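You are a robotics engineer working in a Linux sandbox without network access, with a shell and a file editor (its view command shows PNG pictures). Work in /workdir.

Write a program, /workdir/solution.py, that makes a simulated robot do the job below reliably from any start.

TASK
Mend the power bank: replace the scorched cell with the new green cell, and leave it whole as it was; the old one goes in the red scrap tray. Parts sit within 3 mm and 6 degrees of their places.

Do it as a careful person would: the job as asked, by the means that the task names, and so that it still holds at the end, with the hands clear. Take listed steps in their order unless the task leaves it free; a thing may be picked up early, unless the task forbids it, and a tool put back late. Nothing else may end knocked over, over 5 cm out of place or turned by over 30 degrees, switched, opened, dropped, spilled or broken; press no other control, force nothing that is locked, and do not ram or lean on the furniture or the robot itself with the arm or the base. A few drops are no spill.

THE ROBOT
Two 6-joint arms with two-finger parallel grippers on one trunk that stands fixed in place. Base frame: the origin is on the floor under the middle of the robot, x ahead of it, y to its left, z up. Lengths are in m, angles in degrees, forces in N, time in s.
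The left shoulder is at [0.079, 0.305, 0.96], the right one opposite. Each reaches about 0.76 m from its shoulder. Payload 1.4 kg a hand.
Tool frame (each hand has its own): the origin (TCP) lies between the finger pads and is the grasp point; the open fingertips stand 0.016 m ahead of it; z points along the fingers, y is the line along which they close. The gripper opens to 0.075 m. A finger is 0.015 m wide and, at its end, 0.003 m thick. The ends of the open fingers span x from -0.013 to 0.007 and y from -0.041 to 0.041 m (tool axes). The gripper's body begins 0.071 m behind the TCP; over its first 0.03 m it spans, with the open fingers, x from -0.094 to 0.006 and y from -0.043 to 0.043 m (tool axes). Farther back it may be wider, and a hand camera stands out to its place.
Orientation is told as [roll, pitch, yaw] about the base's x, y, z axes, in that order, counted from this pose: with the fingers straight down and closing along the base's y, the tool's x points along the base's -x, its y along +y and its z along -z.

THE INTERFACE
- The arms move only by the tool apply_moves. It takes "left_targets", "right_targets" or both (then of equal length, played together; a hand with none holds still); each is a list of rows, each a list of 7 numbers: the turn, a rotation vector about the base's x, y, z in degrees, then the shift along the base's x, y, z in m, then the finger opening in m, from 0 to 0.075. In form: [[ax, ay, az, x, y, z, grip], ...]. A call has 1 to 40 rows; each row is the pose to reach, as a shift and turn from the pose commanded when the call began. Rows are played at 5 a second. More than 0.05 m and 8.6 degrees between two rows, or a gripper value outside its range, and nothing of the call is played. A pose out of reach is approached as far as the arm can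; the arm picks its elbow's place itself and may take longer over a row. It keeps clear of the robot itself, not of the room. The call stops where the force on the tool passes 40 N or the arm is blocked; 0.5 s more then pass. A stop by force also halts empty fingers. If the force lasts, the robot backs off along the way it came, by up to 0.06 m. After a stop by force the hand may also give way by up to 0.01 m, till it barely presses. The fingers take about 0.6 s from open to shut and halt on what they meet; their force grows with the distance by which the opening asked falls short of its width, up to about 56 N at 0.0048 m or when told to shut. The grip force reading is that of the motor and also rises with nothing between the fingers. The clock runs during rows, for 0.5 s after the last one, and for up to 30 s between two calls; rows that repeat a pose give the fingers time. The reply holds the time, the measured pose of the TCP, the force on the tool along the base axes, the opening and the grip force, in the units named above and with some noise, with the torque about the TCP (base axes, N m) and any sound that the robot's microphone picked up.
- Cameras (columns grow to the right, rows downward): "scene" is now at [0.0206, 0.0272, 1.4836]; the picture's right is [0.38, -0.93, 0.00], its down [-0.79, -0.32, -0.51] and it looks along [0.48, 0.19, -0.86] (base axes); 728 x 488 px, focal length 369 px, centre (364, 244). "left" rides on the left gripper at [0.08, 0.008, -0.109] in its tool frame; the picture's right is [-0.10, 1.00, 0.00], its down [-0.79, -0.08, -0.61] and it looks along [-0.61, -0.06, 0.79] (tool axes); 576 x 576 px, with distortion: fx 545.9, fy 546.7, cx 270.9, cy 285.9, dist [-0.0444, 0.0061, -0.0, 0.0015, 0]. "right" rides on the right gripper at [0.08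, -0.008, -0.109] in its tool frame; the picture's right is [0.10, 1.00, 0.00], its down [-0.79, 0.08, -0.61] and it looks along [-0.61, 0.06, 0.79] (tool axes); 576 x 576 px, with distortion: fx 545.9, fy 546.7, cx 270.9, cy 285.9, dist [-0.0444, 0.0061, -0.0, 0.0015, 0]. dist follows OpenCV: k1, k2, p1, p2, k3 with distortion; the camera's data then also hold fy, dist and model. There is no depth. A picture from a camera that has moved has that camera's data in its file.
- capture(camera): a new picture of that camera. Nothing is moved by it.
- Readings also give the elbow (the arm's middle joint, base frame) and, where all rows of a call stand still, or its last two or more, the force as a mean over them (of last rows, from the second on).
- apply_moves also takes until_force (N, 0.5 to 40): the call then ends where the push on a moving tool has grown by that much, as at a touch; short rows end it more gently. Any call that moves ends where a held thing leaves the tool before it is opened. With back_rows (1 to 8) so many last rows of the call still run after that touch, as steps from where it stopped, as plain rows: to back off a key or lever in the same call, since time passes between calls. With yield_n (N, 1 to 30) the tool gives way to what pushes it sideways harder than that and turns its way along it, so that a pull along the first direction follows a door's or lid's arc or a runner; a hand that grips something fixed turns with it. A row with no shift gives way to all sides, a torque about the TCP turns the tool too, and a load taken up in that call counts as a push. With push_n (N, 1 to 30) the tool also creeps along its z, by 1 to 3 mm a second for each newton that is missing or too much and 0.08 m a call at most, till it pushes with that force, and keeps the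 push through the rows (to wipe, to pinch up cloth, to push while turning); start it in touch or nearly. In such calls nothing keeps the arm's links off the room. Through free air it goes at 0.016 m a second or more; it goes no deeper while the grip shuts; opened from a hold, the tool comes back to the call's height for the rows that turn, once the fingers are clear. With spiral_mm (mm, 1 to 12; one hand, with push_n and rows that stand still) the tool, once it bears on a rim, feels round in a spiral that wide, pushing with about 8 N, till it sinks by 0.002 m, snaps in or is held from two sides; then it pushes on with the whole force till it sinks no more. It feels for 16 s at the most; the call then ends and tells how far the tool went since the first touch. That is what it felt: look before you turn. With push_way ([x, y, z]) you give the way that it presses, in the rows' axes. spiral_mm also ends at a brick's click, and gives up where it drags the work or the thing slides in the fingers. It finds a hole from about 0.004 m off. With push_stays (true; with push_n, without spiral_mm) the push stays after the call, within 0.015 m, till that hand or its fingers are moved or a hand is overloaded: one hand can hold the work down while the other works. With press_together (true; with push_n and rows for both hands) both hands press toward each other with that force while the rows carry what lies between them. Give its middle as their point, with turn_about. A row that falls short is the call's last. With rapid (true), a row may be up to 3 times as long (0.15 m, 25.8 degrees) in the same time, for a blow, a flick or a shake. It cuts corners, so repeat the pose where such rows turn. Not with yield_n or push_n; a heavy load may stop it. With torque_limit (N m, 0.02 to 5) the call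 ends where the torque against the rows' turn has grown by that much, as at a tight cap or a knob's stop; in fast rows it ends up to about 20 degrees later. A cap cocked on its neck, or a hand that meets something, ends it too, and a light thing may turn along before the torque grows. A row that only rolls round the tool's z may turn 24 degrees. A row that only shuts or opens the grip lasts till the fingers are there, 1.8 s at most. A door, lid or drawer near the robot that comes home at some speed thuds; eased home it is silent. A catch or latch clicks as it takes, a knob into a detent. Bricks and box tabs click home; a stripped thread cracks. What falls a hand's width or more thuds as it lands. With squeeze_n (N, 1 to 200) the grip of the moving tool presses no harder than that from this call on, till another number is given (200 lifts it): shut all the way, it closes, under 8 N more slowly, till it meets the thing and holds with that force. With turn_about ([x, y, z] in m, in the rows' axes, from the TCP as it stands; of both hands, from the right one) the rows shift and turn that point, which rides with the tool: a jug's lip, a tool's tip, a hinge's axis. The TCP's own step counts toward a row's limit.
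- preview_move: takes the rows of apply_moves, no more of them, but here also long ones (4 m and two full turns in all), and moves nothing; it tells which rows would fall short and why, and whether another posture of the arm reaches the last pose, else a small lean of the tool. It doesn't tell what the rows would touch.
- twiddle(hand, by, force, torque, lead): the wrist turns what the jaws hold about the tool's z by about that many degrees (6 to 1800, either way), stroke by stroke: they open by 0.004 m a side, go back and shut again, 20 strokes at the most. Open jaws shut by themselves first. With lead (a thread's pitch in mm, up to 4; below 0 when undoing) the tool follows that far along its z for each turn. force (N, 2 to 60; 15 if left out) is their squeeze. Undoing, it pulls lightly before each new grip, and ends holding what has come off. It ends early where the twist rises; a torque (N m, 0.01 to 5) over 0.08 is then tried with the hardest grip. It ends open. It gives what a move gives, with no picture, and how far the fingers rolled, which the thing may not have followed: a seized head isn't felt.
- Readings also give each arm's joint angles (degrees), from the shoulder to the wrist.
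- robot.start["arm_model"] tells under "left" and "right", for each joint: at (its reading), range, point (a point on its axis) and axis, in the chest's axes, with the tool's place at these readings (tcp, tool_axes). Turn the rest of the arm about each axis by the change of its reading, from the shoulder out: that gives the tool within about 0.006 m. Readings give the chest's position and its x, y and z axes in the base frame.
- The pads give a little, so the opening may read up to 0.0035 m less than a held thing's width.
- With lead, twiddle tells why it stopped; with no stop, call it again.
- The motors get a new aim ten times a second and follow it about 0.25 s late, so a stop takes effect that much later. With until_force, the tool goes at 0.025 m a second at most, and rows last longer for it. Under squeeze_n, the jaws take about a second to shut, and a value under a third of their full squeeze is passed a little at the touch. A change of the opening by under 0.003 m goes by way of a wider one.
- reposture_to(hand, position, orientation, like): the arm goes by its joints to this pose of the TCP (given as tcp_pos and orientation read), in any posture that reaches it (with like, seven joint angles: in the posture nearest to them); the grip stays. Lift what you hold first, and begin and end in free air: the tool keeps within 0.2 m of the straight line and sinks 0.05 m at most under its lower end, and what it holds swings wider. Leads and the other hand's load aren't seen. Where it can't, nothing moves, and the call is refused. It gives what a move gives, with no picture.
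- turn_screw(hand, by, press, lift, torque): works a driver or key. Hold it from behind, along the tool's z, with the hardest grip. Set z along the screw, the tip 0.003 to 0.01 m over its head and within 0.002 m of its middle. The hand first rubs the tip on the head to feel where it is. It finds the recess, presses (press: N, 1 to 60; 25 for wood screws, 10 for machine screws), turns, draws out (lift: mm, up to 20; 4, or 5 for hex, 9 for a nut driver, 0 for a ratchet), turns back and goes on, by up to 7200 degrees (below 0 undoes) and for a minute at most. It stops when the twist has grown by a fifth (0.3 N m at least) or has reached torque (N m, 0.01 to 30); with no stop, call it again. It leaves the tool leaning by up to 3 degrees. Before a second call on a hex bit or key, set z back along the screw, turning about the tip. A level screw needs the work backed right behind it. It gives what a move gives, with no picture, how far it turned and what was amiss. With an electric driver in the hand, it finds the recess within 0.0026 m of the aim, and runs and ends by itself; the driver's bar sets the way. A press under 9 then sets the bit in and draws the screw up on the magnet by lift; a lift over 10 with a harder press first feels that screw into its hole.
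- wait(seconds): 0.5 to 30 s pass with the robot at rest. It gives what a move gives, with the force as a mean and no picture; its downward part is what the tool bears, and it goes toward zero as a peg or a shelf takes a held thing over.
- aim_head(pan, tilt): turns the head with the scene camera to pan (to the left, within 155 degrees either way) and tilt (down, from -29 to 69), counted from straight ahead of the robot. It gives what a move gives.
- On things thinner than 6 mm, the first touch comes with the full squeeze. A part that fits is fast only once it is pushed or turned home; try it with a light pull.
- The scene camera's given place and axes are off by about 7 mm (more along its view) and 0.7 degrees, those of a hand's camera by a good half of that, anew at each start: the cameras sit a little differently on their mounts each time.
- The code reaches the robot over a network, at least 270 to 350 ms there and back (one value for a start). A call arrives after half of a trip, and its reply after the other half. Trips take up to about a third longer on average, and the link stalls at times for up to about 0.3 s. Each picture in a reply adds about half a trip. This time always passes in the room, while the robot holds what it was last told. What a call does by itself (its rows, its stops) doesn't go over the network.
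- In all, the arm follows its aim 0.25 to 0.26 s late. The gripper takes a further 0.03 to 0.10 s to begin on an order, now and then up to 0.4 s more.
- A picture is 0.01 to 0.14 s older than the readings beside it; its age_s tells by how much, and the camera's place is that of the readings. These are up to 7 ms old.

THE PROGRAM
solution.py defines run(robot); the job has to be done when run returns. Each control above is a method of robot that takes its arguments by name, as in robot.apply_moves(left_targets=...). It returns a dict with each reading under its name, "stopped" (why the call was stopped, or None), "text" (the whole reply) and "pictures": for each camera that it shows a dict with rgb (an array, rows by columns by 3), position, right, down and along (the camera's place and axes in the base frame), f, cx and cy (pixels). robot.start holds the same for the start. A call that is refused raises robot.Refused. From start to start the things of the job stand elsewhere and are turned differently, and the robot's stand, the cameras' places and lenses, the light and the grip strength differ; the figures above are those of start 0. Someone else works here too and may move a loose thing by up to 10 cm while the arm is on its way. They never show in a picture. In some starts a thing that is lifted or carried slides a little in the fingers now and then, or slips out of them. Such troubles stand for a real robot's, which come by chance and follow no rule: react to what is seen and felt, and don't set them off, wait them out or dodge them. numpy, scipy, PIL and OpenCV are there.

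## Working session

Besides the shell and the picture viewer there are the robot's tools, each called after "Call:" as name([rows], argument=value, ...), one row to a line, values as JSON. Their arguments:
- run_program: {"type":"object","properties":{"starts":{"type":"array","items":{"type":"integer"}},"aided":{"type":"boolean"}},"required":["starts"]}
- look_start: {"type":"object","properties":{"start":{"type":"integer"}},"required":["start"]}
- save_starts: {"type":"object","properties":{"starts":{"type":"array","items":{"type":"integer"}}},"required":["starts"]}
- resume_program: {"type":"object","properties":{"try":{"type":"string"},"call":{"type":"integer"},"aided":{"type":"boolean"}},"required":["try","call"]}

Start 0 reads:
clock: 0.0
left_tcp_pos: [0.268, 0.3638, 1.0006]
left_orientation: [0.1, 0.3, -0.4]
left_ft_force: [-0.3, -0.3, 0.6]
left_ft_torque: [0.01, 0.0, -0.02]
left_finger_gap: 0.0749
left_grip_force: 0.0
left_joint angles: [-14.0, -2.4, 0.0, 102.3, 80.3, 90.2, -14.4]
left_elbow: [0.0689, 0.302, 1.224]
right_tcp_pos: [0.3071, -0.3017, 0.8838]
right_orientation: [-0.2, -0.1, 0.0]
right_ft_force: [-0.5, -0.7, 0.3]
right_ft_torque: [0.0, 0.02, 0.03]
right_finger_gap: 0.0749
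right_grip_force: 0.2
right_joint angles: [-0.2, 8.2, 0.0, 118.2, 53.5, 90.2, -0.2]
right_elbow: [0.1179, -0.3001, 1.221]
chest position: [0.0001, 0.0002, 0.9603]
chest axes: [[1.0, 0.0, 0.0], [0.0, 1.0, 0.0], [0.0, 0.0, 1.0]]
head pan, tilt: [22.2, 59.0]
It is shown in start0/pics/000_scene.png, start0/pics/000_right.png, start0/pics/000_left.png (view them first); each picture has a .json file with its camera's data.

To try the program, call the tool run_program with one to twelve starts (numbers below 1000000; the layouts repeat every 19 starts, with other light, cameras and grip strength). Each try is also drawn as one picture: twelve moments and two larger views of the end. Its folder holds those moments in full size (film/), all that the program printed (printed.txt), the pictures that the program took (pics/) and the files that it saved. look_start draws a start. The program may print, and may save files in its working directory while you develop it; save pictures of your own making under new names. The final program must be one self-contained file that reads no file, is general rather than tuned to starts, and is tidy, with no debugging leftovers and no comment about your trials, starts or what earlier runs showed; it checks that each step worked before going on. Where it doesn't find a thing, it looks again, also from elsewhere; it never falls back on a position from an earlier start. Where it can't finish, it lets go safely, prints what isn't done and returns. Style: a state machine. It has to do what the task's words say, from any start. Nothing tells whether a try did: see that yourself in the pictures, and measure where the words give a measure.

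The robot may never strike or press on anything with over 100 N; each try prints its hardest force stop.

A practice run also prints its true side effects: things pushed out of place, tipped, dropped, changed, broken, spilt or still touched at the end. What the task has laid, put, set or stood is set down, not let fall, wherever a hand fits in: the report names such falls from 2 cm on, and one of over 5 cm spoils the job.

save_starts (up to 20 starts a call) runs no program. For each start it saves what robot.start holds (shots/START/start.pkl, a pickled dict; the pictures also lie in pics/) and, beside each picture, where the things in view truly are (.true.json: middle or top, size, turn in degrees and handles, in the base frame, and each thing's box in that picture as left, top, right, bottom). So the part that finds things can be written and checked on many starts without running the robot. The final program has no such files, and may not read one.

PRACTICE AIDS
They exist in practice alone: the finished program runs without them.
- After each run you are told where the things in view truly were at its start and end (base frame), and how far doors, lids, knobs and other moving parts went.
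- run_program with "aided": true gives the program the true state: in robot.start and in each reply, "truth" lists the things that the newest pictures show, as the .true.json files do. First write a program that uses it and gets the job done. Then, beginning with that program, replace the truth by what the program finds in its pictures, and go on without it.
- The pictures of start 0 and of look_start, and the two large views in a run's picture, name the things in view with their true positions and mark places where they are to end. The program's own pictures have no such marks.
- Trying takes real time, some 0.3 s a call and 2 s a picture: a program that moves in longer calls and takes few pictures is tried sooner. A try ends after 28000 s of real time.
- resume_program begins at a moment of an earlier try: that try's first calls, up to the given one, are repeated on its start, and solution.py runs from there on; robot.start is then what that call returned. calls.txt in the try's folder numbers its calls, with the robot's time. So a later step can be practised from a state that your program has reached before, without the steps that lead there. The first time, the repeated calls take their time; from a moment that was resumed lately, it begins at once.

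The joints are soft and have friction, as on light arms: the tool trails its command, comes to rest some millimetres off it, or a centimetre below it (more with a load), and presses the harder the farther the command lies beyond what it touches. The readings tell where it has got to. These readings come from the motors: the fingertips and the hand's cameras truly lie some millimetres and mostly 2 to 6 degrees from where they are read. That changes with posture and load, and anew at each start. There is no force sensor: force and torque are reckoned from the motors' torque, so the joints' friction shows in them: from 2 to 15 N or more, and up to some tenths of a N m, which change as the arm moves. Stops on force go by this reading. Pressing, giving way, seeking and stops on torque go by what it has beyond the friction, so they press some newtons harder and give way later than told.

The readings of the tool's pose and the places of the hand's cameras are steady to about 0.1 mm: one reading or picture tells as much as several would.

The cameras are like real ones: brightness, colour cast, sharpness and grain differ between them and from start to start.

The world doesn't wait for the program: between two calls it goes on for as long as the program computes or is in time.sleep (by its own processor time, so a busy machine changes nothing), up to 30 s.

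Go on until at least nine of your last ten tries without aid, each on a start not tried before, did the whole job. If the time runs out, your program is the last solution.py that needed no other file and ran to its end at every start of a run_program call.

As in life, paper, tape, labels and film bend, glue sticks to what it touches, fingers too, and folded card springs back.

```bash
cd /workdir && ls -laR . | head -50 && for f in start0/pics/*.json; do echo $f; cat $f; echo; done; nproc; free -g; python3 -V; pip list 2>/dev/null
```

```text
.:
total 16
drwxr-xr-x  4 agent agent 4096 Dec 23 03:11 .
drwxr-xr-x 22 root  root  4096 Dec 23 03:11 ..
drwxr-xr-x  2 agent agent 4096 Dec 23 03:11 pics
drwxr-xr-x  3 agent agent 4096 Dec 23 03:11 start0

./pics:
total 8
drwxr-xr-x 2 agent agent 4096 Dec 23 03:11 .
drwxr-xr-x 4 agent agent 4096 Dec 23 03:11 ..

./start0:
total 12
drwxr-xr-x 3 agent agent 4096 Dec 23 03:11 .
drwxr-xr-x 4 agent agent 4096 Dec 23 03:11 ..
drwxr-xr-x 2 agent agent 4096 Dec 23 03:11 pics

./start0/pics:
total 1300
drwxr-xr-x 2 agent agent   4096 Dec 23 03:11 .
drwxr-xr-x 3 agent agent   4096 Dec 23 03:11 ..
-rw-r--r-- 1 agent agent    274 Jan  1  1970 000_left.json
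-rw-r--r-- 1 agent agent 424021 Jan  1  1970 000_left.png
-rw-r--r-- 1 agent agent    276 Jan  1  1970 000_right.json
-rw-r--r-- 1 agent agent 452171 Jan  1  1970 000_right.png
-rw-r--r-- 1 agent agent    197 Jan  1  1970 000_scene.json
-rw-r--r-- 1 agent agent 429857 Jan  1  1970 000_scene.png
start0/pics/000_left.json
{"position": [0.1882, 0.3728, 1.1092], "right": [0.1036, 0.9946, 0.0024], "down": [0.7896, -0.0837, 0.6079], "along": [0.6048, -0.0611, -0.794], "f": 545.9, "cx": 270.9, "cy": 285.9, "fy": 546.7, "dist": [-0.0444, 0.0061, -0.0, 0.0015, 0], "model": "radial", "age_s": 0.092}
start0/pics/000_right.json
{"position": [0.2263, -0.3087, 0.9934], "right": [-0.0978, 0.9952, -0.0023], "down": [0.7858, 0.0786, 0.6135], "along": [0.6108, 0.0582, -0.7896], "f": 545.9, "cx": 270.9, "cy": 285.9, "fy": 546.7, "dist": [-0.0444, 0.0061, -0.0, 0.0015, 0], "model": "radial", "age_s": 0.086}
start0/pics/000_scene.json
{"position": [0.0206, 0.0272, 1.4836], "right": [0.3781, -0.9258, 0.0], "down": [-0.794, -0.3242, -0.5143], "along": [0.4761, 0.1944, -0.8576], "f": 368.7, "cx": 364.0, "cy": 244.0, "age_s": 0.075}
2
               total        used        free      shared  buff/cache   available
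Mem:               3           0           3           0           0           3
Swap:              0           0           0
Python 3.13.15
```

View /workdir/start0/pics/000_scene.png

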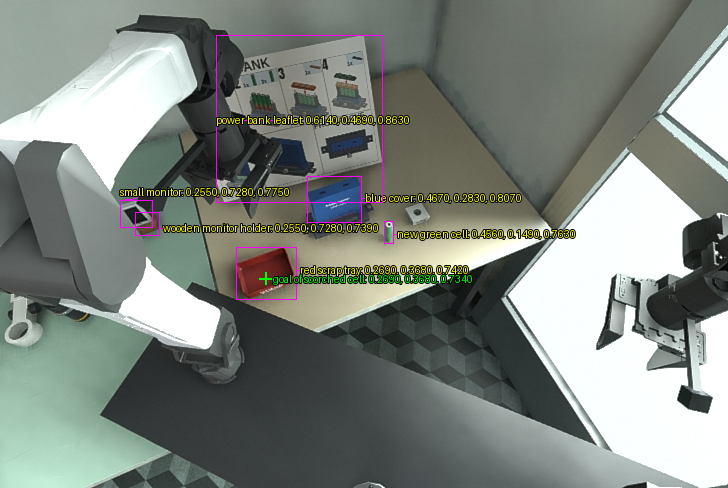

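View /workdir/start0/pics/000_right.png

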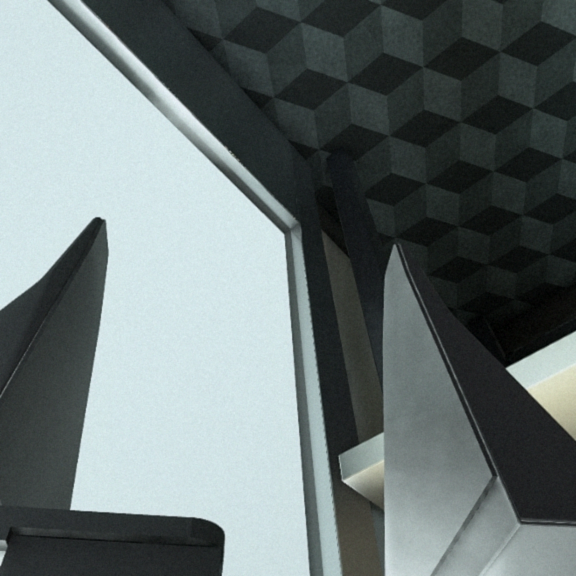

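View /workdir/start0/pics/000_left.png

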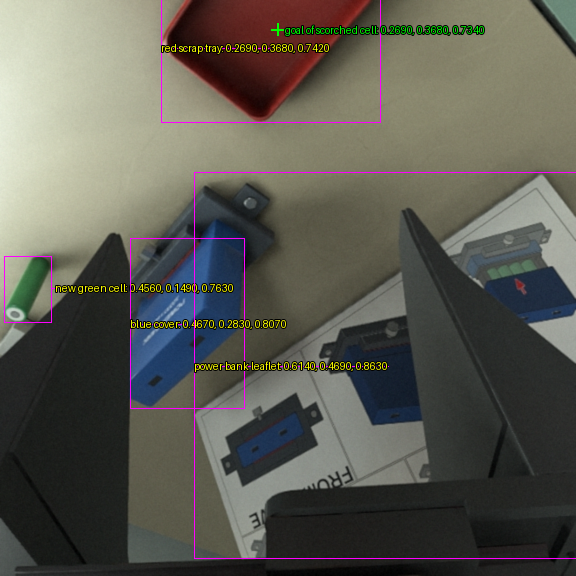

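Call:
save_starts(starts=[0,1,2,3,4,5,6,7,8,9,10,11,12,13,14,15,16,17,18])

```text
shots/0: start.pkl, pics/000_scene.true.json, pics/000_right.true.json, pics/000_left.true.json
shots/1: start.pkl, pics/000_scene.true.json, pics/000_right.true.json, pics/000_left.true.json
shots/2: start.pkl, pics/000_scene.true.json, pics/000_right.true.json, pics/000_left.true.json
shots/3: start.pkl, pics/000_scene.true.json, pics/000_right.true.json, pics/000_left.true.json
shots/4: start.pkl, pics/000_scene.true.json, pics/000_right.true.json, pics/000_left.true.json
shots/5: start.pkl, pics/000_scene.true.json, pics/000_right.true.json, pics/000_left.true.json
shots/6: start.pkl, pics/000_scene.true.json, pics/000_right.true.json, pics/000_left.true.json
shots/7: start.pkl, pics/000_scene.true.json, pics/000_right.true.json, pics/000_left.true.json
shots/8: start.pkl, pics/000_scene.true.json, pics/000_right.true.json, pics/000_left.true.json
shots/9: start.pkl, pics/000_scene.true.json, pics/000_right.true.json, pics/000_left.true.json
shots/10: start.pkl, pics/000_scene.true.json, pics/000_right.true.json, pics/000_left.true.json
shots/11: start.pkl, pics/000_scene.true.json, pics/000_right.true.json, pics/000_left.true.json
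shots/12: start.pkl, pics/000_scene.true.json, pics/000_right.true.json, pics/000_left.true.json
shots/13: start.pkl, pics/000_scene.true.json, pics/000_right.true.json, pics/000_left.true.json
shots/14: start.pkl, pics/000_scene.true.json, pics/000_right.true.json, pics/000_left.true.json
shots/15: start.pkl, pics/000_scene.true.json, pics/000_right.true.json, pics/000_left.true.json
shots/16: start.pkl, pics/000_scene.true.json, pics/000_right.true.json, pics/000_left.true.json
shots/17: start.pkl, pics/000_scene.true.json, pics/000_right.true.json, pics/000_left.true.json
shots/18: start.pkl, pics/000_scene.true.json, pics/000_right.true.json, pics/000_left.true.json
```

```bash
cd /workdir && ls shots/0 shots/0/pics; cat shots/0/pics/*.true.json; python3 -c "
import pickle
d=pickle.load(open('shots/0/start.pkl','rb'))
for k,v in d.items():
    if k=='pictures':
        for c,p in v.items(): print(c,{a:(b if a!='rgb' else b.shape) for a,b in p.items()})
    else: print(k,repr(v))
"; python3 -c "import cv2,scipy,numpy;print(cv2.__version__,scipy.__version__,numpy.__version__)"; python3 -c "import matplotlib"; python3 -c "import torch"; python3 -c "import sklearn"; which gcc g++ cc
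```

```text
shots/0:
pics
start.pkl

shots/0/pics:
000_left.json
000_left.png
000_left.true.json
000_right.json
000_right.png
000_right.true.json
000_scene.json
000_scene.png
000_scene.true.json
{"time_s": 0.0, "things": [{"name": "new green cell", "centre": [0.456, 0.149, 0.763], "size": [0.018, 0.018, 0.065], "yaw": -107.0, "tilt": 0, "foot_top_z": [0.73, 0.795], "box": [4, 256, 51, 322]}, {"name": "blue cover", "centre": [0.467, 0.283, 0.807], "size": [0.116, 0.03, 0.078], "yaw": -45.0, "tilt": 0, "foot_top_z": [0.768, 0.846], "box": [130, 238, 244, 408]}, {"name": "red scrap tray", "top": [0.269, 0.368, 0.734], "size": [0.106, 0.076], "yaw": -45.0}, {"name": "red scrap tray", "centre": [0.269, 0.368, 0.742], "size": [0.115, 0.085, 0.024], "yaw": -45.0, "tilt": 0, "foot_top_z": [0.73, 0.754], "box": [161, -25, 380, 122]}, {"name": "power bank leaflet", "centre": [0.614, 0.469, 0.863], "size": [0.42, 0.193, 0.265], "yaw": -50.0, "tilt": 0, "foot_top_z": [0.73, 0.995], "box": [194, 172, 582, 558]}, {"name": "small monitor", "centre": [0.255, 0.728, 0.775], "size": [0.1, 0.014, 0.08], "yaw": -45.0, "tilt": 0, "foot_top_z": [0.735, 0.815]}, {"name": "wooden monitor holder", "centre": [0.255, 0.728, 0.739], "size": [0.112, 0.044, 0.018], "yaw": -45.0, "tilt": 0, "foot_top_z": [0.73, 0.748]}]}{"time_s": 0.0, "things": [{"name": "new green cell", "centre": [0.456, 0.149, 0.763], "size": [0.018, 0.018, 0.065], "yaw": -107.0, "tilt": 0, "foot_top_z": [0.73, 0.795]}, {"name": "blue cover", "centre": [0.467, 0.283, 0.807], "size": [0.116, 0.03, 0.078], "yaw": -45.0, "tilt": 0, "foot_top_z": [0.768, 0.846]}, {"name": "red scrap tray", "top": [0.269, 0.368, 0.734], "size": [0.106, 0.076], "yaw": -45.0}, {"name": "red scrap tray", "centre": [0.269, 0.368, 0.742], "size": [0.115, 0.085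, 0.024], "yaw": -45.0, "tilt": 0, "foot_top_z": [0.73, 0.754]}, {"name": "power bank leaflet", "centre": [0.614, 0.469, 0.863], "size": [0.42, 0.193, 0.265], "yaw": -50.0, "tilt": 0, "foot_top_z": [0.73, 0.995]}, {"name": "small monitor", "centre": [0.255, 0.728, 0.775], "size": [0.1, 0.014, 0.08], "yaw": -45.0, "tilt": 0, "foot_top_z": [0.735, 0.815]}, {"name": "wooden monitor holder", "centre": [0.255, 0.728, 0.739], "size": [0.112, 0.044, 0.018], "yaw": -45.0, "tilt": 0, "foot_top_z": [0.73, 0.748]}]}{"time_s": 0.0, "things": [{"name": "new green cell", "centre": [0.456, 0.149, 0.763], "size": [0.018, 0.018, 0.065], "yaw": -107.0, "tilt": 0, "foot_top_z": [0.73, 0.795], "box": [384, 221, 393, 243]}, {"name": "blue cover", "centre": [0.467, 0.283, 0.807], "size": [0.116, 0.03, 0.078], "yaw": -45.0, "tilt": 0, "foot_top_z": [0.768, 0.846], "box": [307, 176, 361, 222]}, {"name": "red scrap tray", "top": [0.269, 0.368, 0.734], "size": [0.106, 0.076], "yaw": -45.0}, {"name": "red scrap tray", "centre": [0.269, 0.368, 0.742], "size": [0.115, 0.085, 0.024], "yaw": -45.0, "tilt": 0, "foot_top_z": [0.73, 0.754], "box": [236, 247, 296, 299]}, {"name": "power bank leaflet", "centre": [0.614, 0.469, 0.863], "size": [0.42, 0.193, 0.265], "yaw": -50.0, "tilt": 0, "foot_top_z": [0.73, 0.995], "box": [216, 35, 382, 202]}, {"name": "small monitor", "centre": [0.255, 0.728, 0.775], "size": [0.1, 0.014, 0.08], "yaw": -45.0, "tilt": 0, "foot_top_z": [0.735, 0.815], "box": [120, 200, 152, 227]}, {"name": "wooden monitor holder", "centre": [0.255, 0.728, 0.739], "size": [0.112, 0.044, 0.018], "yaw": -45.0, "tilt": 0, "foot_top_z": [0.73, 0.748], "box": [135, 212, 159, 235]}]}stopped None
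text 'clock: 0.0\nleft_tcp_pos: [0.268, 0.3638, 1.0006]\nleft_orientation: [0.1, 0.3, -0.4]\nleft_ft_force: [-0.3, -0.3, 0.6]\nleft_ft_torque: [0.01, 0.0, -0.02]\nleft_finger_gap: 0.0749\nleft_grip_force: 0.0\nleft_joint angles: [-14.0, -2.4, 0.0, 102.3, 80.3, 90.2, -14.4]\nleft_elbow: [0.0689, 0.302, 1.224]\nright_tcp_pos: [0.3071, -0.3017, 0.8838]\nright_orientation: [-0.2, -0.1, 0.0]\nright_ft_force: [-0.5, -0.7, 0.3]\nright_ft_torque: [0.0, 0.02, 0.03]\nright_finger_gap: 0.0749\nright_grip_force: 0.2\nright_joint angles: [-0.2, 8.2, 0.0, 118.2, 53.5, 90.2, -0.2]\nright_elbow: [0.1179, -0.3001, 1.221]\nchest position: [0.0001, 0.0002, 0.9603]\nchest axes: [[1.0, 0.0, 0.0], [0.0, 1.0, 0.0], [0.0, 0.0, 1.0]]\nhead pan, tilt: [22.2, 59.0]'
clock 0.0
left_tcp_pos [0.268, 0.3638, 1.0006]
left_orientation [0.1, 0.3, -0.4]
left_ft_force [-0.3, -0.3, 0.6]
left_ft_torque [0.01, 0.0, -0.02]
left_finger_gap 0.0749
left_grip_force 0.0
left_joint angles [-14.0, -2.4, 0.0, 102.3, 80.3, 90.2, -14.4]
left_elbow [0.0689, 0.302, 1.224]
right_tcp_pos [0.3071, -0.3017, 0.8838]
right_orientation [-0.2, -0.1, 0.0]
right_ft_force [-0.5, -0.7, 0.3]
right_ft_torque [0.0, 0.02, 0.03]
right_finger_gap 0.0749
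right_grip_force 0.2
right_joint angles [-0.2, 8.2, 0.0, 118.2, 53.5, 90.2, -0.2]
right_elbow [0.1179, -0.3001, 1.221]
chest position [0.0001, 0.0002, 0.9603]
chest axes [[1.0, 0.0, 0.0], [0.0, 1.0, 0.0], [0.0, 0.0, 1.0]]
head pan, tilt [22.2, 59.0]
scene {'position': array([0.0206, 0.0272, 1.4836]), 'right': array([ 0.3781, -0.9258,  0.    ]), 'down': array([-0.794 , -0.3242, -0.5143]), 'along': array([ 0.4761,  0.1944, -0.8576]), 'f': 368.7, 'cx': 364.0, 'cy': 244.0, 'age_s': 0.075, 'rgb': (488, 728, 3)}
right {'position': array([ 0.2263, -0.3087,  0.9934]), 'right': array([-0.0978,  0.9952, -0.0023]), 'down': array([0.7858, 0.0786, 0.6135]), 'along': array([ 0.6108,  0.0582, -0.7896]), 'f': 545.9, 'cx': 270.9, 'cy': 285.9, 'fy': 546.7, 'dist': array([-0.0444,  0.0061, -0.    ,  0.0015,  0.    ]), 'model': 'radial', 'age_s': 0.086, 'rgb': (576, 576, 3)}
left {'position': array([0.1882, 0.3728, 1.1092]), 'right': array([0.1036, 0.9946, 0.0024]), 'down': array([ 0.7896, -0.0837,  0.6079]), 'along': array([ 0.6048, -0.0611, -0.794 ]), 'f': 545.9, 'cx': 270.9, 'cy': 285.9, 'fy': 546.7, 'dist': array([-0.0444,  0.0061, -0.    ,  0.0015,  0.    ]), 'model': 'radial', 'age_s': 0.092, 'rgb': (576, 576, 3)}
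arm_model {'left': {'at': [-14.05, -2.37, 0.0, 102.3, 80.31, 90.17, -14.41], 'range': [[-148.0, 173.0], [-88.0, 118.0], [0.0, 0.0], [2.0, 175.0], [-88.0, 88.0], [2.0, 178.0], [-118.0, 118.0]], 'point': [[0.06, 0.3, -0.0409], [0.0794, 0.3048, 0.0], [0.0794, 0.3048, 0.0], [0.0688, 0.3022, 0.2638], [0.313, 0.3633, 0.2806], [0.351, 0.3728, 0.2065], [0.3125, 0.3633, 0.1713]], 'axis': [[0.0, 0.0, -1.0], [-0.2427, 0.9701, 0.0], [0.0, 0.0, 0.0], [-0.2427, 0.9701, 0.0], [-0.2427, 0.9701, 0.0], [0.9701, 0.2427, -0.004], [0.0047, -0.002, 1.0]], 'slides': [False, False, False, False, False, False, False], 'tcp': [0.2679, 0.3638, 0.0406], 'tool_axes': [[-1.0, 0.0063, 0.0047], [0.0063, 1.0, 0.0019], [-0.0047, 0.002, -1.0]]}, 'right': {'at': [-0.22, 8.19, 0.0, 118.17, 53.49, 90.19, -0.23], 'range': [[-148.0, 173.0], [-88.0, 118.0], [0.0, 0.0], [2.0, 175.0], [-88.0, 88.0], [2.0, 178.0], [-118.0, 118.0]], 'point': [[0.06, -0.3, -0.0409], [0.08, -0.3001, 0.0], [0.08, -0.3001, 0.0], [0.1176, -0.3002, 0.2613], [0.3505, -0.3011, 0.1644], [0.3902, -0.3013, 0.0905], [0.3508, -0.3013, 0.0551]], 'axis': [[0.0, 0.0, 1.0], [0.0039, 1.0, 0.0], [0.0, 0.0, 0.0], [0.0039, 1.0, 0.0], [0.0039, 1.0, 0.0], [-1.0, 0.0039, -0.0025], [0.0025, -0.0032, -1.0]], 'slides': [False, False, False, False, False, False, False], 'tcp': [0.3071, -0.3017, -0.0761], 'tool_axes': [[-1.0, 0.0, -0.0025], [0.0, 1.0, -0.0032], [0.0025, -0.0032, -1.0]]}}
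4.12.0 1.16.1 2.3.5Traceback (most recent call last):
  File "<string>", line 1, in <module>
    import matplotlib
ModuleNotFoundError: No module named 'matplotlib'
Traceback (most recent call last):
  File "<string>", line 1, in <module>
    import torch
ModuleNotFoundError: No module named 'torch'
Traceback (most recent call last):
  File "<string>", line 1, in <module>
    import sklearn
ModuleNotFoundError: No module named 'sklearn'
which: no gcc in (/usr/local/sbin:/usr/local/bin:/usr/sbin:/usr/bin:/sbin:/bin)
which: no g++ in (/usr/local/sbin:/usr/local/bin:/usr/sbin:/usr/bin:/sbin:/bin)
which: no cc in (/usr/local/sbin:/usr/local/bin:/usr/sbin:/usr/bin:/sbin:/bin)
```

```bash
cd /workdir && mkdir -p v && python3 -c "
import pickle,json,numpy as np,cv2
ims=[]
for s in range(19):
    d=pickle.load(open(f'shots/{s}/start.pkl','rb'))
    t=json.load(open(f'shots/{s}/pics/000_scene.true.json'))
    print('==',s,d['head pan, tilt'],d['left_tcp_pos'],d['left_orientation'],d['right_tcp_pos'],d['right_orientation'],d['chest position'],d['pictures']['scene']['f'],d['pictures']['left']['f'])
    for th in t['things']:
        print('   ',th['name'],th.get('centre',th.get('top')),th['size'],th['yaw'],th.get('foot_top_z'),{k:v for k,v in th.items() if k not in ('name','centre','top','size','yaw','foot_top_z','box','tilt')})
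    im=d['pictures']['scene']['rgb'][:,:,::-1].copy()
    cv2.putText(im,str(s),(10,30),0,1,(0,255,255),2)
    ims.append(im)
ims.append(ims[0]*0)
for k in range(0,20,4):
    cv2.imwrite(f'v/sc{k//4}.png',np.vstack([np.hstack(ims[k:k+2]),np.hstack(ims[k+2:k+4])]))
"
```

```text
== 0 [22.2, 59.0] [0.268, 0.3638, 1.0006] [0.1, 0.3, -0.4] [0.3071, -0.3017, 0.8838] [-0.2, -0.1, 0.0] [0.0001, 0.0002, 0.9603] 368.7 545.9
    new green cell [0.456, 0.149, 0.763] [0.018, 0.018, 0.065] -107.0 [0.73, 0.795] {}
    blue cover [0.467, 0.283, 0.807] [0.116, 0.03, 0.078] -45.0 [0.768, 0.846] {}
    red scrap tray [0.269, 0.368, 0.734] [0.106, 0.076] -45.0 None {}
    red scrap tray [0.269, 0.368, 0.742] [0.115, 0.085, 0.024] -45.0 [0.73, 0.754] {}
    power bank leaflet [0.614, 0.469, 0.863] [0.42, 0.193, 0.265] -50.0 [0.73, 0.995] {}
    small monitor [0.255, 0.728, 0.775] [0.1, 0.014, 0.08] -45.0 [0.735, 0.815] {}
    wooden monitor holder [0.255, 0.728, 0.739] [0.112, 0.044, 0.018] -45.0 [0.73, 0.748] {}
== 1 [8.4, 63.6] [0.2967, 0.1512, 1.001] [-0.2, 0.2, -0.2] [0.3, -0.144, 1.0005] [0.1, 0.3, 0.2] [-0.0001, -0.0, 0.9601] 356.7 545.9
    new green cell [0.495, 0.121, 0.763] [0.018, 0.018, 0.065] 28.0 [0.73, 0.795] {}
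    blue cover [0.48, -0.03, 0.807] [0.116, 0.03, 0.078] -90.0 [0.768, 0.846] {}
    red scrap tray [0.354, -0.076, 0.734] [0.106, 0.076] 15.0 None {}
    red scrap tray [0.354, -0.076, 0.742] [0.115, 0.085, 0.024] 15.0 [0.73, 0.754] {}
    white cell holder [0.41, -0.21, 0.739] [0.044, 0.044, 0.018] -90.0 [0.73, 0.748] {}
    silver lens adapter [0.465, 0.475, 0.742] [0.036, 0.036, 0.024] -90.0 [0.73, 0.754] {}
== 2 [38.5, 54.0] [0.2448, 0.383, 1.0008] [0.4, 0.0, -0.3] [0.3084, -0.3016, 0.884] [-0.1, -0.5, 0.0] [-0.0001, 0.0002, 0.96] 366.1 545.9
    new green cell [0.457, 0.403, 0.763] [0.018, 0.018, 0.065] 137.0 [0.73, 0.795] {}
    blue cover [0.431, 0.247, 0.807] [0.116, 0.03, 0.078] -45.0 [0.768, 0.846] {}
    red scrap tray [0.233, 0.332, 0.734] [0.106, 0.076] -45.0 None {}
    red scrap tray [0.233, 0.332, 0.742] [0.115, 0.085, 0.024] -45.0 [0.73, 0.754] {}
    silver lens adapter [0.064, 0.594, 0.742] [0.036, 0.036, 0.024] -45.0 [0.73, 0.754] {}
    power bank leaflet [0.584, 0.496, 0.863] [0.42, 0.193, 0.265] -53.0 [0.73, 0.995] {}
    zoom lens [0.007, 0.651, 0.776] [0.046, 0.046, 0.092] -45.0 [0.73, 0.822] {}
    white cell holder [0.509, 0.071, 0.739] [0.044, 0.044, 0.018] -45.0 [0.73, 0.748] {}
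== 3 [-3.2, 61.4] [0.3122, 0.122, 1.0007] [0.2, -0.2, 0.0] [0.3049, -0.1349, 1.0002] [0.4, 0.0, 0.2] [0.0001, -0.0002, 0.96] 346.3 545.9
    new green cell [0.29, -0.147, 0.763] [0.018, 0.018, 0.065] 127.0 [0.73, 0.795] {}
    blue cover [0.48, -0.03, 0.807] [0.116, 0.03, 0.078] -90.0 [0.768, 0.846] {}
    red scrap tray [0.4, 0.17, 0.734] [0.106, 0.076] -90.0 None {}
    red scrap tray [0.4, 0.17, 0.742] [0.115, 0.085, 0.024] -90.0 [0.73, 0.754] {}
    white cell holder [0.41, -0.21, 0.739] [0.044, 0.044, 0.018] -90.0 [0.73, 0.748] {}
    power bank leaflet [0.693, -0.106, 0.863] [0.42, 0.193, 0.265] -70.0 [0.73, 0.995] {}
== 4 [1.7, 58.8] [0.2555, 0.0953, 1.0013] [-0.4, 0.0, -0.1] [0.2921, -0.1597, 0.9997] [0.1, 0.4, 0.2] [-0.0001, 0.0001, 0.9599] 271.2 545.9
    new green cell [0.511, -0.172, 0.763] [0.018, 0.018, 0.065] 179.0 [0.73, 0.795] {}
    blue cover [0.48, -0.03, 0.807] [0.116, 0.03, 0.078] -90.0 [0.768, 0.846] {}
    red scrap tray [0.4, 0.17, 0.734] [0.106, 0.076] -90.0 None {}
    white cell holder [0.41, -0.21, 0.739] [0.044, 0.044, 0.018] -90.0 [0.73, 0.748] {}
    red scrap tray [0.4, 0.17, 0.742] [0.115, 0.085, 0.024] -90.0 [0.73, 0.754] {}
    power bank leaflet [0.702, -0.124, 0.863] [0.42, 0.193, 0.265] -71.0 [0.73, 0.995] {}
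== 5 [10.5, 59.7] [0.2622, 0.0766, 1.0011] [0.0, -0.1, -0.2] [0.2975, -0.1496, 1.0002] [0.3, 0.2, 0.2] [0.0, 0.0001, 0.9599] 304.1 545.9
    new green cell [0.48, -0.171, 0.763] [0.018, 0.018, 0.065] -26.0 [0.73, 0.795] {}
    blue cover [0.48, -0.03, 0.807] [0.116, 0.03, 0.078] -90.0 [0.768, 0.846] {}
    red scrap tray [0.4, 0.17, 0.734] [0.106, 0.076] -90.0 None {}
    white cell holder [0.41, -0.21, 0.739] [0.044, 0.044, 0.018] -90.0 [0.73, 0.748] {}
    red scrap tray [0.4, 0.17, 0.742] [0.115, 0.085, 0.024] -90.0 [0.73, 0.754] {}
    power bank leaflet [0.66, -0.032, 0.863] [0.42, 0.193, 0.265] -84.0 [0.73, 0.995] {}
== 6 [17.2, 55.0] [0.23, 0.3599, 1.0005] [0.3, 0.1, -0.4] [0.3069, -0.3001, 0.884] [-0.3, -0.1, 0.5] [-0.0001, 0.0, 0.9599] 369.8 545.9
    new green cell [0.43, 0.131, 0.763] [0.018, 0.018, 0.065] 168.0 [0.73, 0.795] {}
    blue cover [0.431, 0.247, 0.807] [0.116, 0.03, 0.078] -45.0 [0.768, 0.846] {}
    red scrap tray [0.233, 0.332, 0.734] [0.106, 0.076] -45.0 None {}
    red scrap tray [0.233, 0.332, 0.742] [0.115, 0.085, 0.024] -45.0 [0.73, 0.754] {}
    small monitor [0.219, 0.693, 0.775] [0.1, 0.014, 0.08] -45.0 [0.735, 0.815] {}
    wooden monitor holder [0.219, 0.693, 0.739] [0.112, 0.044, 0.018] -45.0 [0.73, 0.748] {}
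    power bank leaflet [0.635, 0.406, 0.863] [0.42, 0.193, 0.265] -64.0 [0.73, 0.995] {}
    white cell holder [0.509, 0.071, 0.739] [0.044, 0.044, 0.018] -45.0 [0.73, 0.748] {}
== 7 [33.0, 61.9] [0.2955, 0.3259, 1.0009] [0.2, 0.1, -0.4] [0.2986, -0.2452, 0.8841] [-0.2, 0.2, 0.1] [0.0, 0.0001, 0.96] 361.9 545.9
    new green cell [0.33, 0.456, 0.763] [0.018, 0.018, 0.065] 105.0 [0.73, 0.795] {}
    blue cover [0.396, 0.354, 0.807] [0.116, 0.03, 0.078] -45.0 [0.768, 0.846] {}
    red scrap tray [0.198, 0.438, 0.734] [0.106, 0.076] -45.0 None {}
    red scrap tray [0.198, 0.438, 0.742] [0.115, 0.085, 0.024] -45.0 [0.73, 0.754] {}
    white cell holder [0.474, 0.177, 0.739] [0.044, 0.044, 0.018] -45.0 [0.73, 0.748] {}
    power bank leaflet [0.583, 0.602, 0.863] [0.42, 0.193, 0.265] -40.0 [0.73, 0.995] {}
== 8 [59.6, 57.2] [0.1571, 0.541, 1.0005] [0.8, 0.6, 0.1] [0.2987, -0.2455, 0.8839] [-0.3, 0.2, 0.0] [-0.0001, 0.0001, 0.96] 297.2 545.9
    new green cell [0.582, 0.304, 0.763] [0.018, 0.018, 0.065] 3.0 [0.73, 0.795] {}
    blue cover [0.431, 0.389, 0.807] [0.116, 0.03, 0.078] -45.0 [0.768, 0.846] {}
    red scrap tray [0.233, 0.474, 0.734] [0.106, 0.076] -45.0 None {}
    red scrap tray [0.233, 0.474, 0.742] [0.115, 0.085, 0.024] -45.0 [0.73, 0.754] {}
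    silver lens adapter [0.064, 0.735, 0.742] [0.036, 0.036, 0.024] -45.0 [0.73, 0.754] {}
    zoom lens [0.007, 0.792, 0.776] [0.046, 0.046, 0.092] -45.0 [0.73, 0.822] {}
    blue camera [0.067, 0.852, 0.75] [0.042, 0.042, 0.041] -45.0 [0.73, 0.771] {}
== 9 [58.6, 51.9] [0.1578, 0.5408, 1.0008] [0.9, 0.4, 0.1] [0.3001, -0.2453, 0.8842] [-0.2, -0.2, 0.0] [-0.0, 0.0001, 0.9601] 296.0 545.9
    new green cell [0.571, 0.231, 0.763] [0.018, 0.018, 0.065] 94.0 [0.73, 0.795] {}
    blue cover [0.396, 0.354, 0.807] [0.116, 0.03, 0.078] -45.0 [0.768, 0.846] {}
    red scrap tray [0.198, 0.438, 0.734] [0.106, 0.076] -45.0 None {}
    red scrap tray [0.198, 0.438, 0.742] [0.115, 0.085, 0.024] -45.0 [0.73, 0.754] {}
    silver lens adapter [0.028, 0.7, 0.742] [0.036, 0.036, 0.024] -45.0 [0.73, 0.754] {}
    zoom lens [-0.028, 0.757, 0.776] [0.046, 0.046, 0.092] -45.0 [0.73, 0.822] {}
    blue camera [0.032, 0.817, 0.75] [0.042, 0.042, 0.041] -45.0 [0.73, 0.771] {}
== 10 [43.4, 57.7] [0.2888, 0.3777, 1.0005] [-0.3, 0.0, -0.3] [0.3959, -0.3016, 0.8823] [-0.1, 0.6, 0.0] [0.0001, -0.0001, 0.96] 324.8 545.9
    new green cell [0.606, 0.275, 0.763] [0.018, 0.018, 0.065] 98.0 [0.73, 0.795] {}
    blue cover [0.502, 0.247, 0.807] [0.116, 0.03, 0.078] -45.0 [0.768, 0.846] {}
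    red scrap tray [0.457, 0.122, 0.734] [0.106, 0.076] 162.0 None {}
    red scrap tray [0.457, 0.122, 0.742] [0.115, 0.085, 0.024] 162.0 [0.73, 0.754] {}
    zoom lens [0.078, 0.651, 0.776] [0.046, 0.046, 0.092] -45.0 [0.73, 0.822] {}
    power bank leaflet [0.651, 0.487, 0.863] [0.42, 0.193, 0.265] -41.0 [0.73, 0.995] {}
    white cell holder [0.58, 0.071, 0.739] [0.044, 0.044, 0.018] -45.0 [0.73, 0.748] {}
== 11 [14.4, 65.8] [0.2353, 0.3167, 1.0006] [0.3, 0.0, -0.4] [0.3075, -0.2983, 0.8839] [0.3, -0.2, 0.5] [-0.0, -0.0001, 0.9601] 365.9 545.9
    new green cell [0.489, 0.32, 0.763] [0.018, 0.018, 0.065] -81.0 [0.73, 0.795] {}
    blue cover [0.431, 0.247, 0.807] [0.116, 0.03, 0.078] -45.0 [0.768, 0.846] {}
    red scrap tray [0.353, 0.195, 0.734] [0.106, 0.076] -60.0 None {}
    red scrap tray [0.353, 0.195, 0.742] [0.115, 0.085, 0.024] -60.0 [0.73, 0.754] {}
    power bank leaflet [0.556, 0.483, 0.863] [0.42, 0.193, 0.265] -43.0 [0.73, 0.995] {}
    small monitor [0.219, 0.693, 0.775] [0.1, 0.014, 0.08] -45.0 [0.735, 0.815] {}
    white cell holder [0.509, 0.071, 0.739] [0.044, 0.044, 0.018] -45.0 [0.73, 0.748] {}
== 12 [60.9, 58.8] [0.2806, 0.3692, 1.0006] [0.0, -0.4, 0.1] [0.3872, -0.2234, 0.8832] [-0.3, 0.3, 0.0] [0.0001, 0.0002, 0.96] 301.7 545.9
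    new green cell [0.578, 0.287, 0.763] [0.018, 0.018, 0.065] 108.0 [0.73, 0.795] {}
    blue cover [0.431, 0.318, 0.807] [0.116, 0.03, 0.078] -45.0 [0.768, 0.846] {}
    red scrap tray [0.233, 0.403, 0.734] [0.106, 0.076] -45.0 None {}
    red scrap tray [0.233, 0.403, 0.742] [0.115, 0.085, 0.024] -45.0 [0.73, 0.754] {}
    power bank leaflet [0.626, 0.455, 0.863] [0.42, 0.193, 0.265] -41.0 [0.73, 0.995] {}
    white cell holder [0.509, 0.141, 0.739] [0.044, 0.044, 0.018] -45.0 [0.73, 0.748] {}
== 13 [-4.4, 60.7] [0.2598, 0.0818, 1.0007] [-0.2, 0.2, -0.2] [0.2481, -0.1135, 1.0301] [0.3, 0.0, 0.1] [0.0, -0.0001, 0.9599] 290.1 545.9
    new green cell [0.366, -0.136, 0.763] [0.018, 0.018, 0.065] 108.0 [0.73, 0.795] {}
    blue cover [0.48, -0.03, 0.807] [0.116, 0.03, 0.078] -90.0 [0.768, 0.846] {}
    red scrap tray [0.4, 0.17, 0.734] [0.106, 0.076] -90.0 None {}
    red scrap tray [0.4, 0.17, 0.742] [0.115, 0.085, 0.024] -90.0 [0.73, 0.754] {}
    white cell holder [0.41, -0.21, 0.739] [0.044, 0.044, 0.018] -90.0 [0.73, 0.748] {}
== 14 [0.5, 62.0] [0.3091, 0.1237, 1.0011] [-0.4, 0.0, -0.2] [0.2579, -0.0903, 1.0005] [0.0, -0.1, 0.1] [-0.0001, -0.0001, 0.96] 354.5 545.9
    new green cell [0.278, -0.134, 0.763] [0.018, 0.018, 0.065] 117.0 [0.73, 0.795] {}
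    blue cover [0.48, -0.03, 0.807] [0.116, 0.03, 0.078] -90.0 [0.768, 0.846] {}
    red scrap tray [0.4, 0.17, 0.734] [0.106, 0.076] -90.0 None {}
    red scrap tray [0.4, 0.17, 0.742] [0.115, 0.085, 0.024] -90.0 [0.73, 0.754] {}
    white cell holder [0.41, -0.21, 0.739] [0.044, 0.044, 0.018] -90.0 [0.73, 0.748] {}
== 15 [-14.6, 57.9] [0.2715, 0.0125, 1.0021] [-0.8, 0.4, -0.2] [0.3148, -0.2371, 1.0246] [0.3, 0.2, 0.0] [0.0, -0.0, 0.9603] 279.5 545.9
    new green cell [0.449, -0.176, 0.763] [0.018, 0.018, 0.065] 121.0 [0.73, 0.795] {}
    blue cover [0.53, -0.18, 0.807] [0.116, 0.03, 0.078] -90.0 [0.768, 0.846] {}
    red scrap tray [0.45, 0.02, 0.734] [0.106, 0.076] -90.0 None {}
    red scrap tray [0.45, 0.02, 0.742] [0.115, 0.085, 0.024] -90.0 [0.73, 0.754] {}
    white cell holder [0.46, -0.36, 0.739] [0.044, 0.044, 0.018] -90.0 [0.73, 0.748] {}
== 16 [26.4, 54.1] [0.2636, 0.2947, 1.0007] [0.3, 0.1, 0.1] [0.2707, -0.0271, 0.9998] [0.2, 0.4, 0.2] [-0.0001, -0.0, 0.96] 372.1 545.9
    new green cell [0.624, 0.029, 0.763] [0.018, 0.018, 0.065] 75.0 [0.73, 0.795] {}
    blue cover [0.502, 0.247, 0.807] [0.116, 0.03, 0.078] -45.0 [0.768, 0.846] {}
    red scrap tray [0.453, 0.131, 0.734] [0.106, 0.076] -78.0 None {}
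    red scrap tray [0.453, 0.131, 0.742] [0.115, 0.085, 0.024] -78.0 [0.73, 0.754] {}
    white cell holder [0.58, 0.071, 0.739] [0.044, 0.044, 0.018] -45.0 [0.73, 0.748] {}
    red column knob [0.195, 0.654, 0.739] [0.032, 0.031, 0.018] -45.0 [0.73, 0.748] {}
== 17 [-12.2, 60.7] [0.2706, 0.0298, 1.002] [-0.3, 0.2, -0.2] [0.3248, -0.2251, 1.0005] [0.4, -0.1, 0.0] [0.0001, -0.0, 0.9601] 331.3 545.9
    new green cell [0.405, -0.122, 0.763] [0.018, 0.018, 0.065] -22.0 [0.73, 0.795] {}
    blue cover [0.48, -0.13, 0.807] [0.116, 0.03, 0.078] -90.0 [0.768, 0.846] {}
    red scrap tray [0.4, 0.07, 0.734] [0.106, 0.076] -90.0 None {}
    white cell holder [0.41, -0.31, 0.739] [0.044, 0.044, 0.018] -90.0 [0.73, 0.748] {}
    red scrap tray [0.4, 0.07, 0.742] [0.115, 0.085, 0.024] -90.0 [0.73, 0.754] {}
    power bank leaflet [0.668, -0.146, 0.863] [0.42, 0.193, 0.265] -93.0 [0.73, 0.995] {}
== 18 [34.4, 59.4] [0.1594, 0.5384, 1.0015] [0.6, 0.0, 0.0] [0.273, 0.0026, 1.0] [0.0, -0.2, 0.2] [0.0001, 0.0001, 0.96] 315.1 545.9
    blue cover [0.431, 0.318, 0.807] [0.116, 0.03, 0.078] -45.0 [0.768, 0.846] {}
    red scrap tray [0.233, 0.403, 0.734] [0.106, 0.076] -45.0 None {}
    red scrap tray [0.233, 0.403, 0.742] [0.115, 0.085, 0.024] -45.0 [0.73, 0.754] {}
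    silver lens adapter [0.064, 0.665, 0.742] [0.036, 0.036, 0.024] -45.0 [0.73, 0.754] {}
    zoom lens [0.007, 0.721, 0.776] [0.046, 0.046, 0.092] -45.0 [0.73, 0.822] {}
    wooden monitor holder [0.219, 0.764, 0.739] [0.112, 0.044, 0.018] -45.0 [0.73, 0.748] {}
    blue camera [0.067, 0.781, 0.75] [0.042, 0.042, 0.041] -45.0 [0.73, 0.771] {}
    white cell holder [0.509, 0.141, 0.739] [0.044, 0.044, 0.018] -45.0 [0.73, 0.748] {}
    focus arm [-0.038, 0.824, 0.744] [0.05, 0.137, 0.028] -45.0 [0.73, 0.758] {}
    grey monitor bracket [0.095, 0.881, 0.741] [0.165, 0.036, 0.022] -45.0 [0.73, 0.752] {}
```

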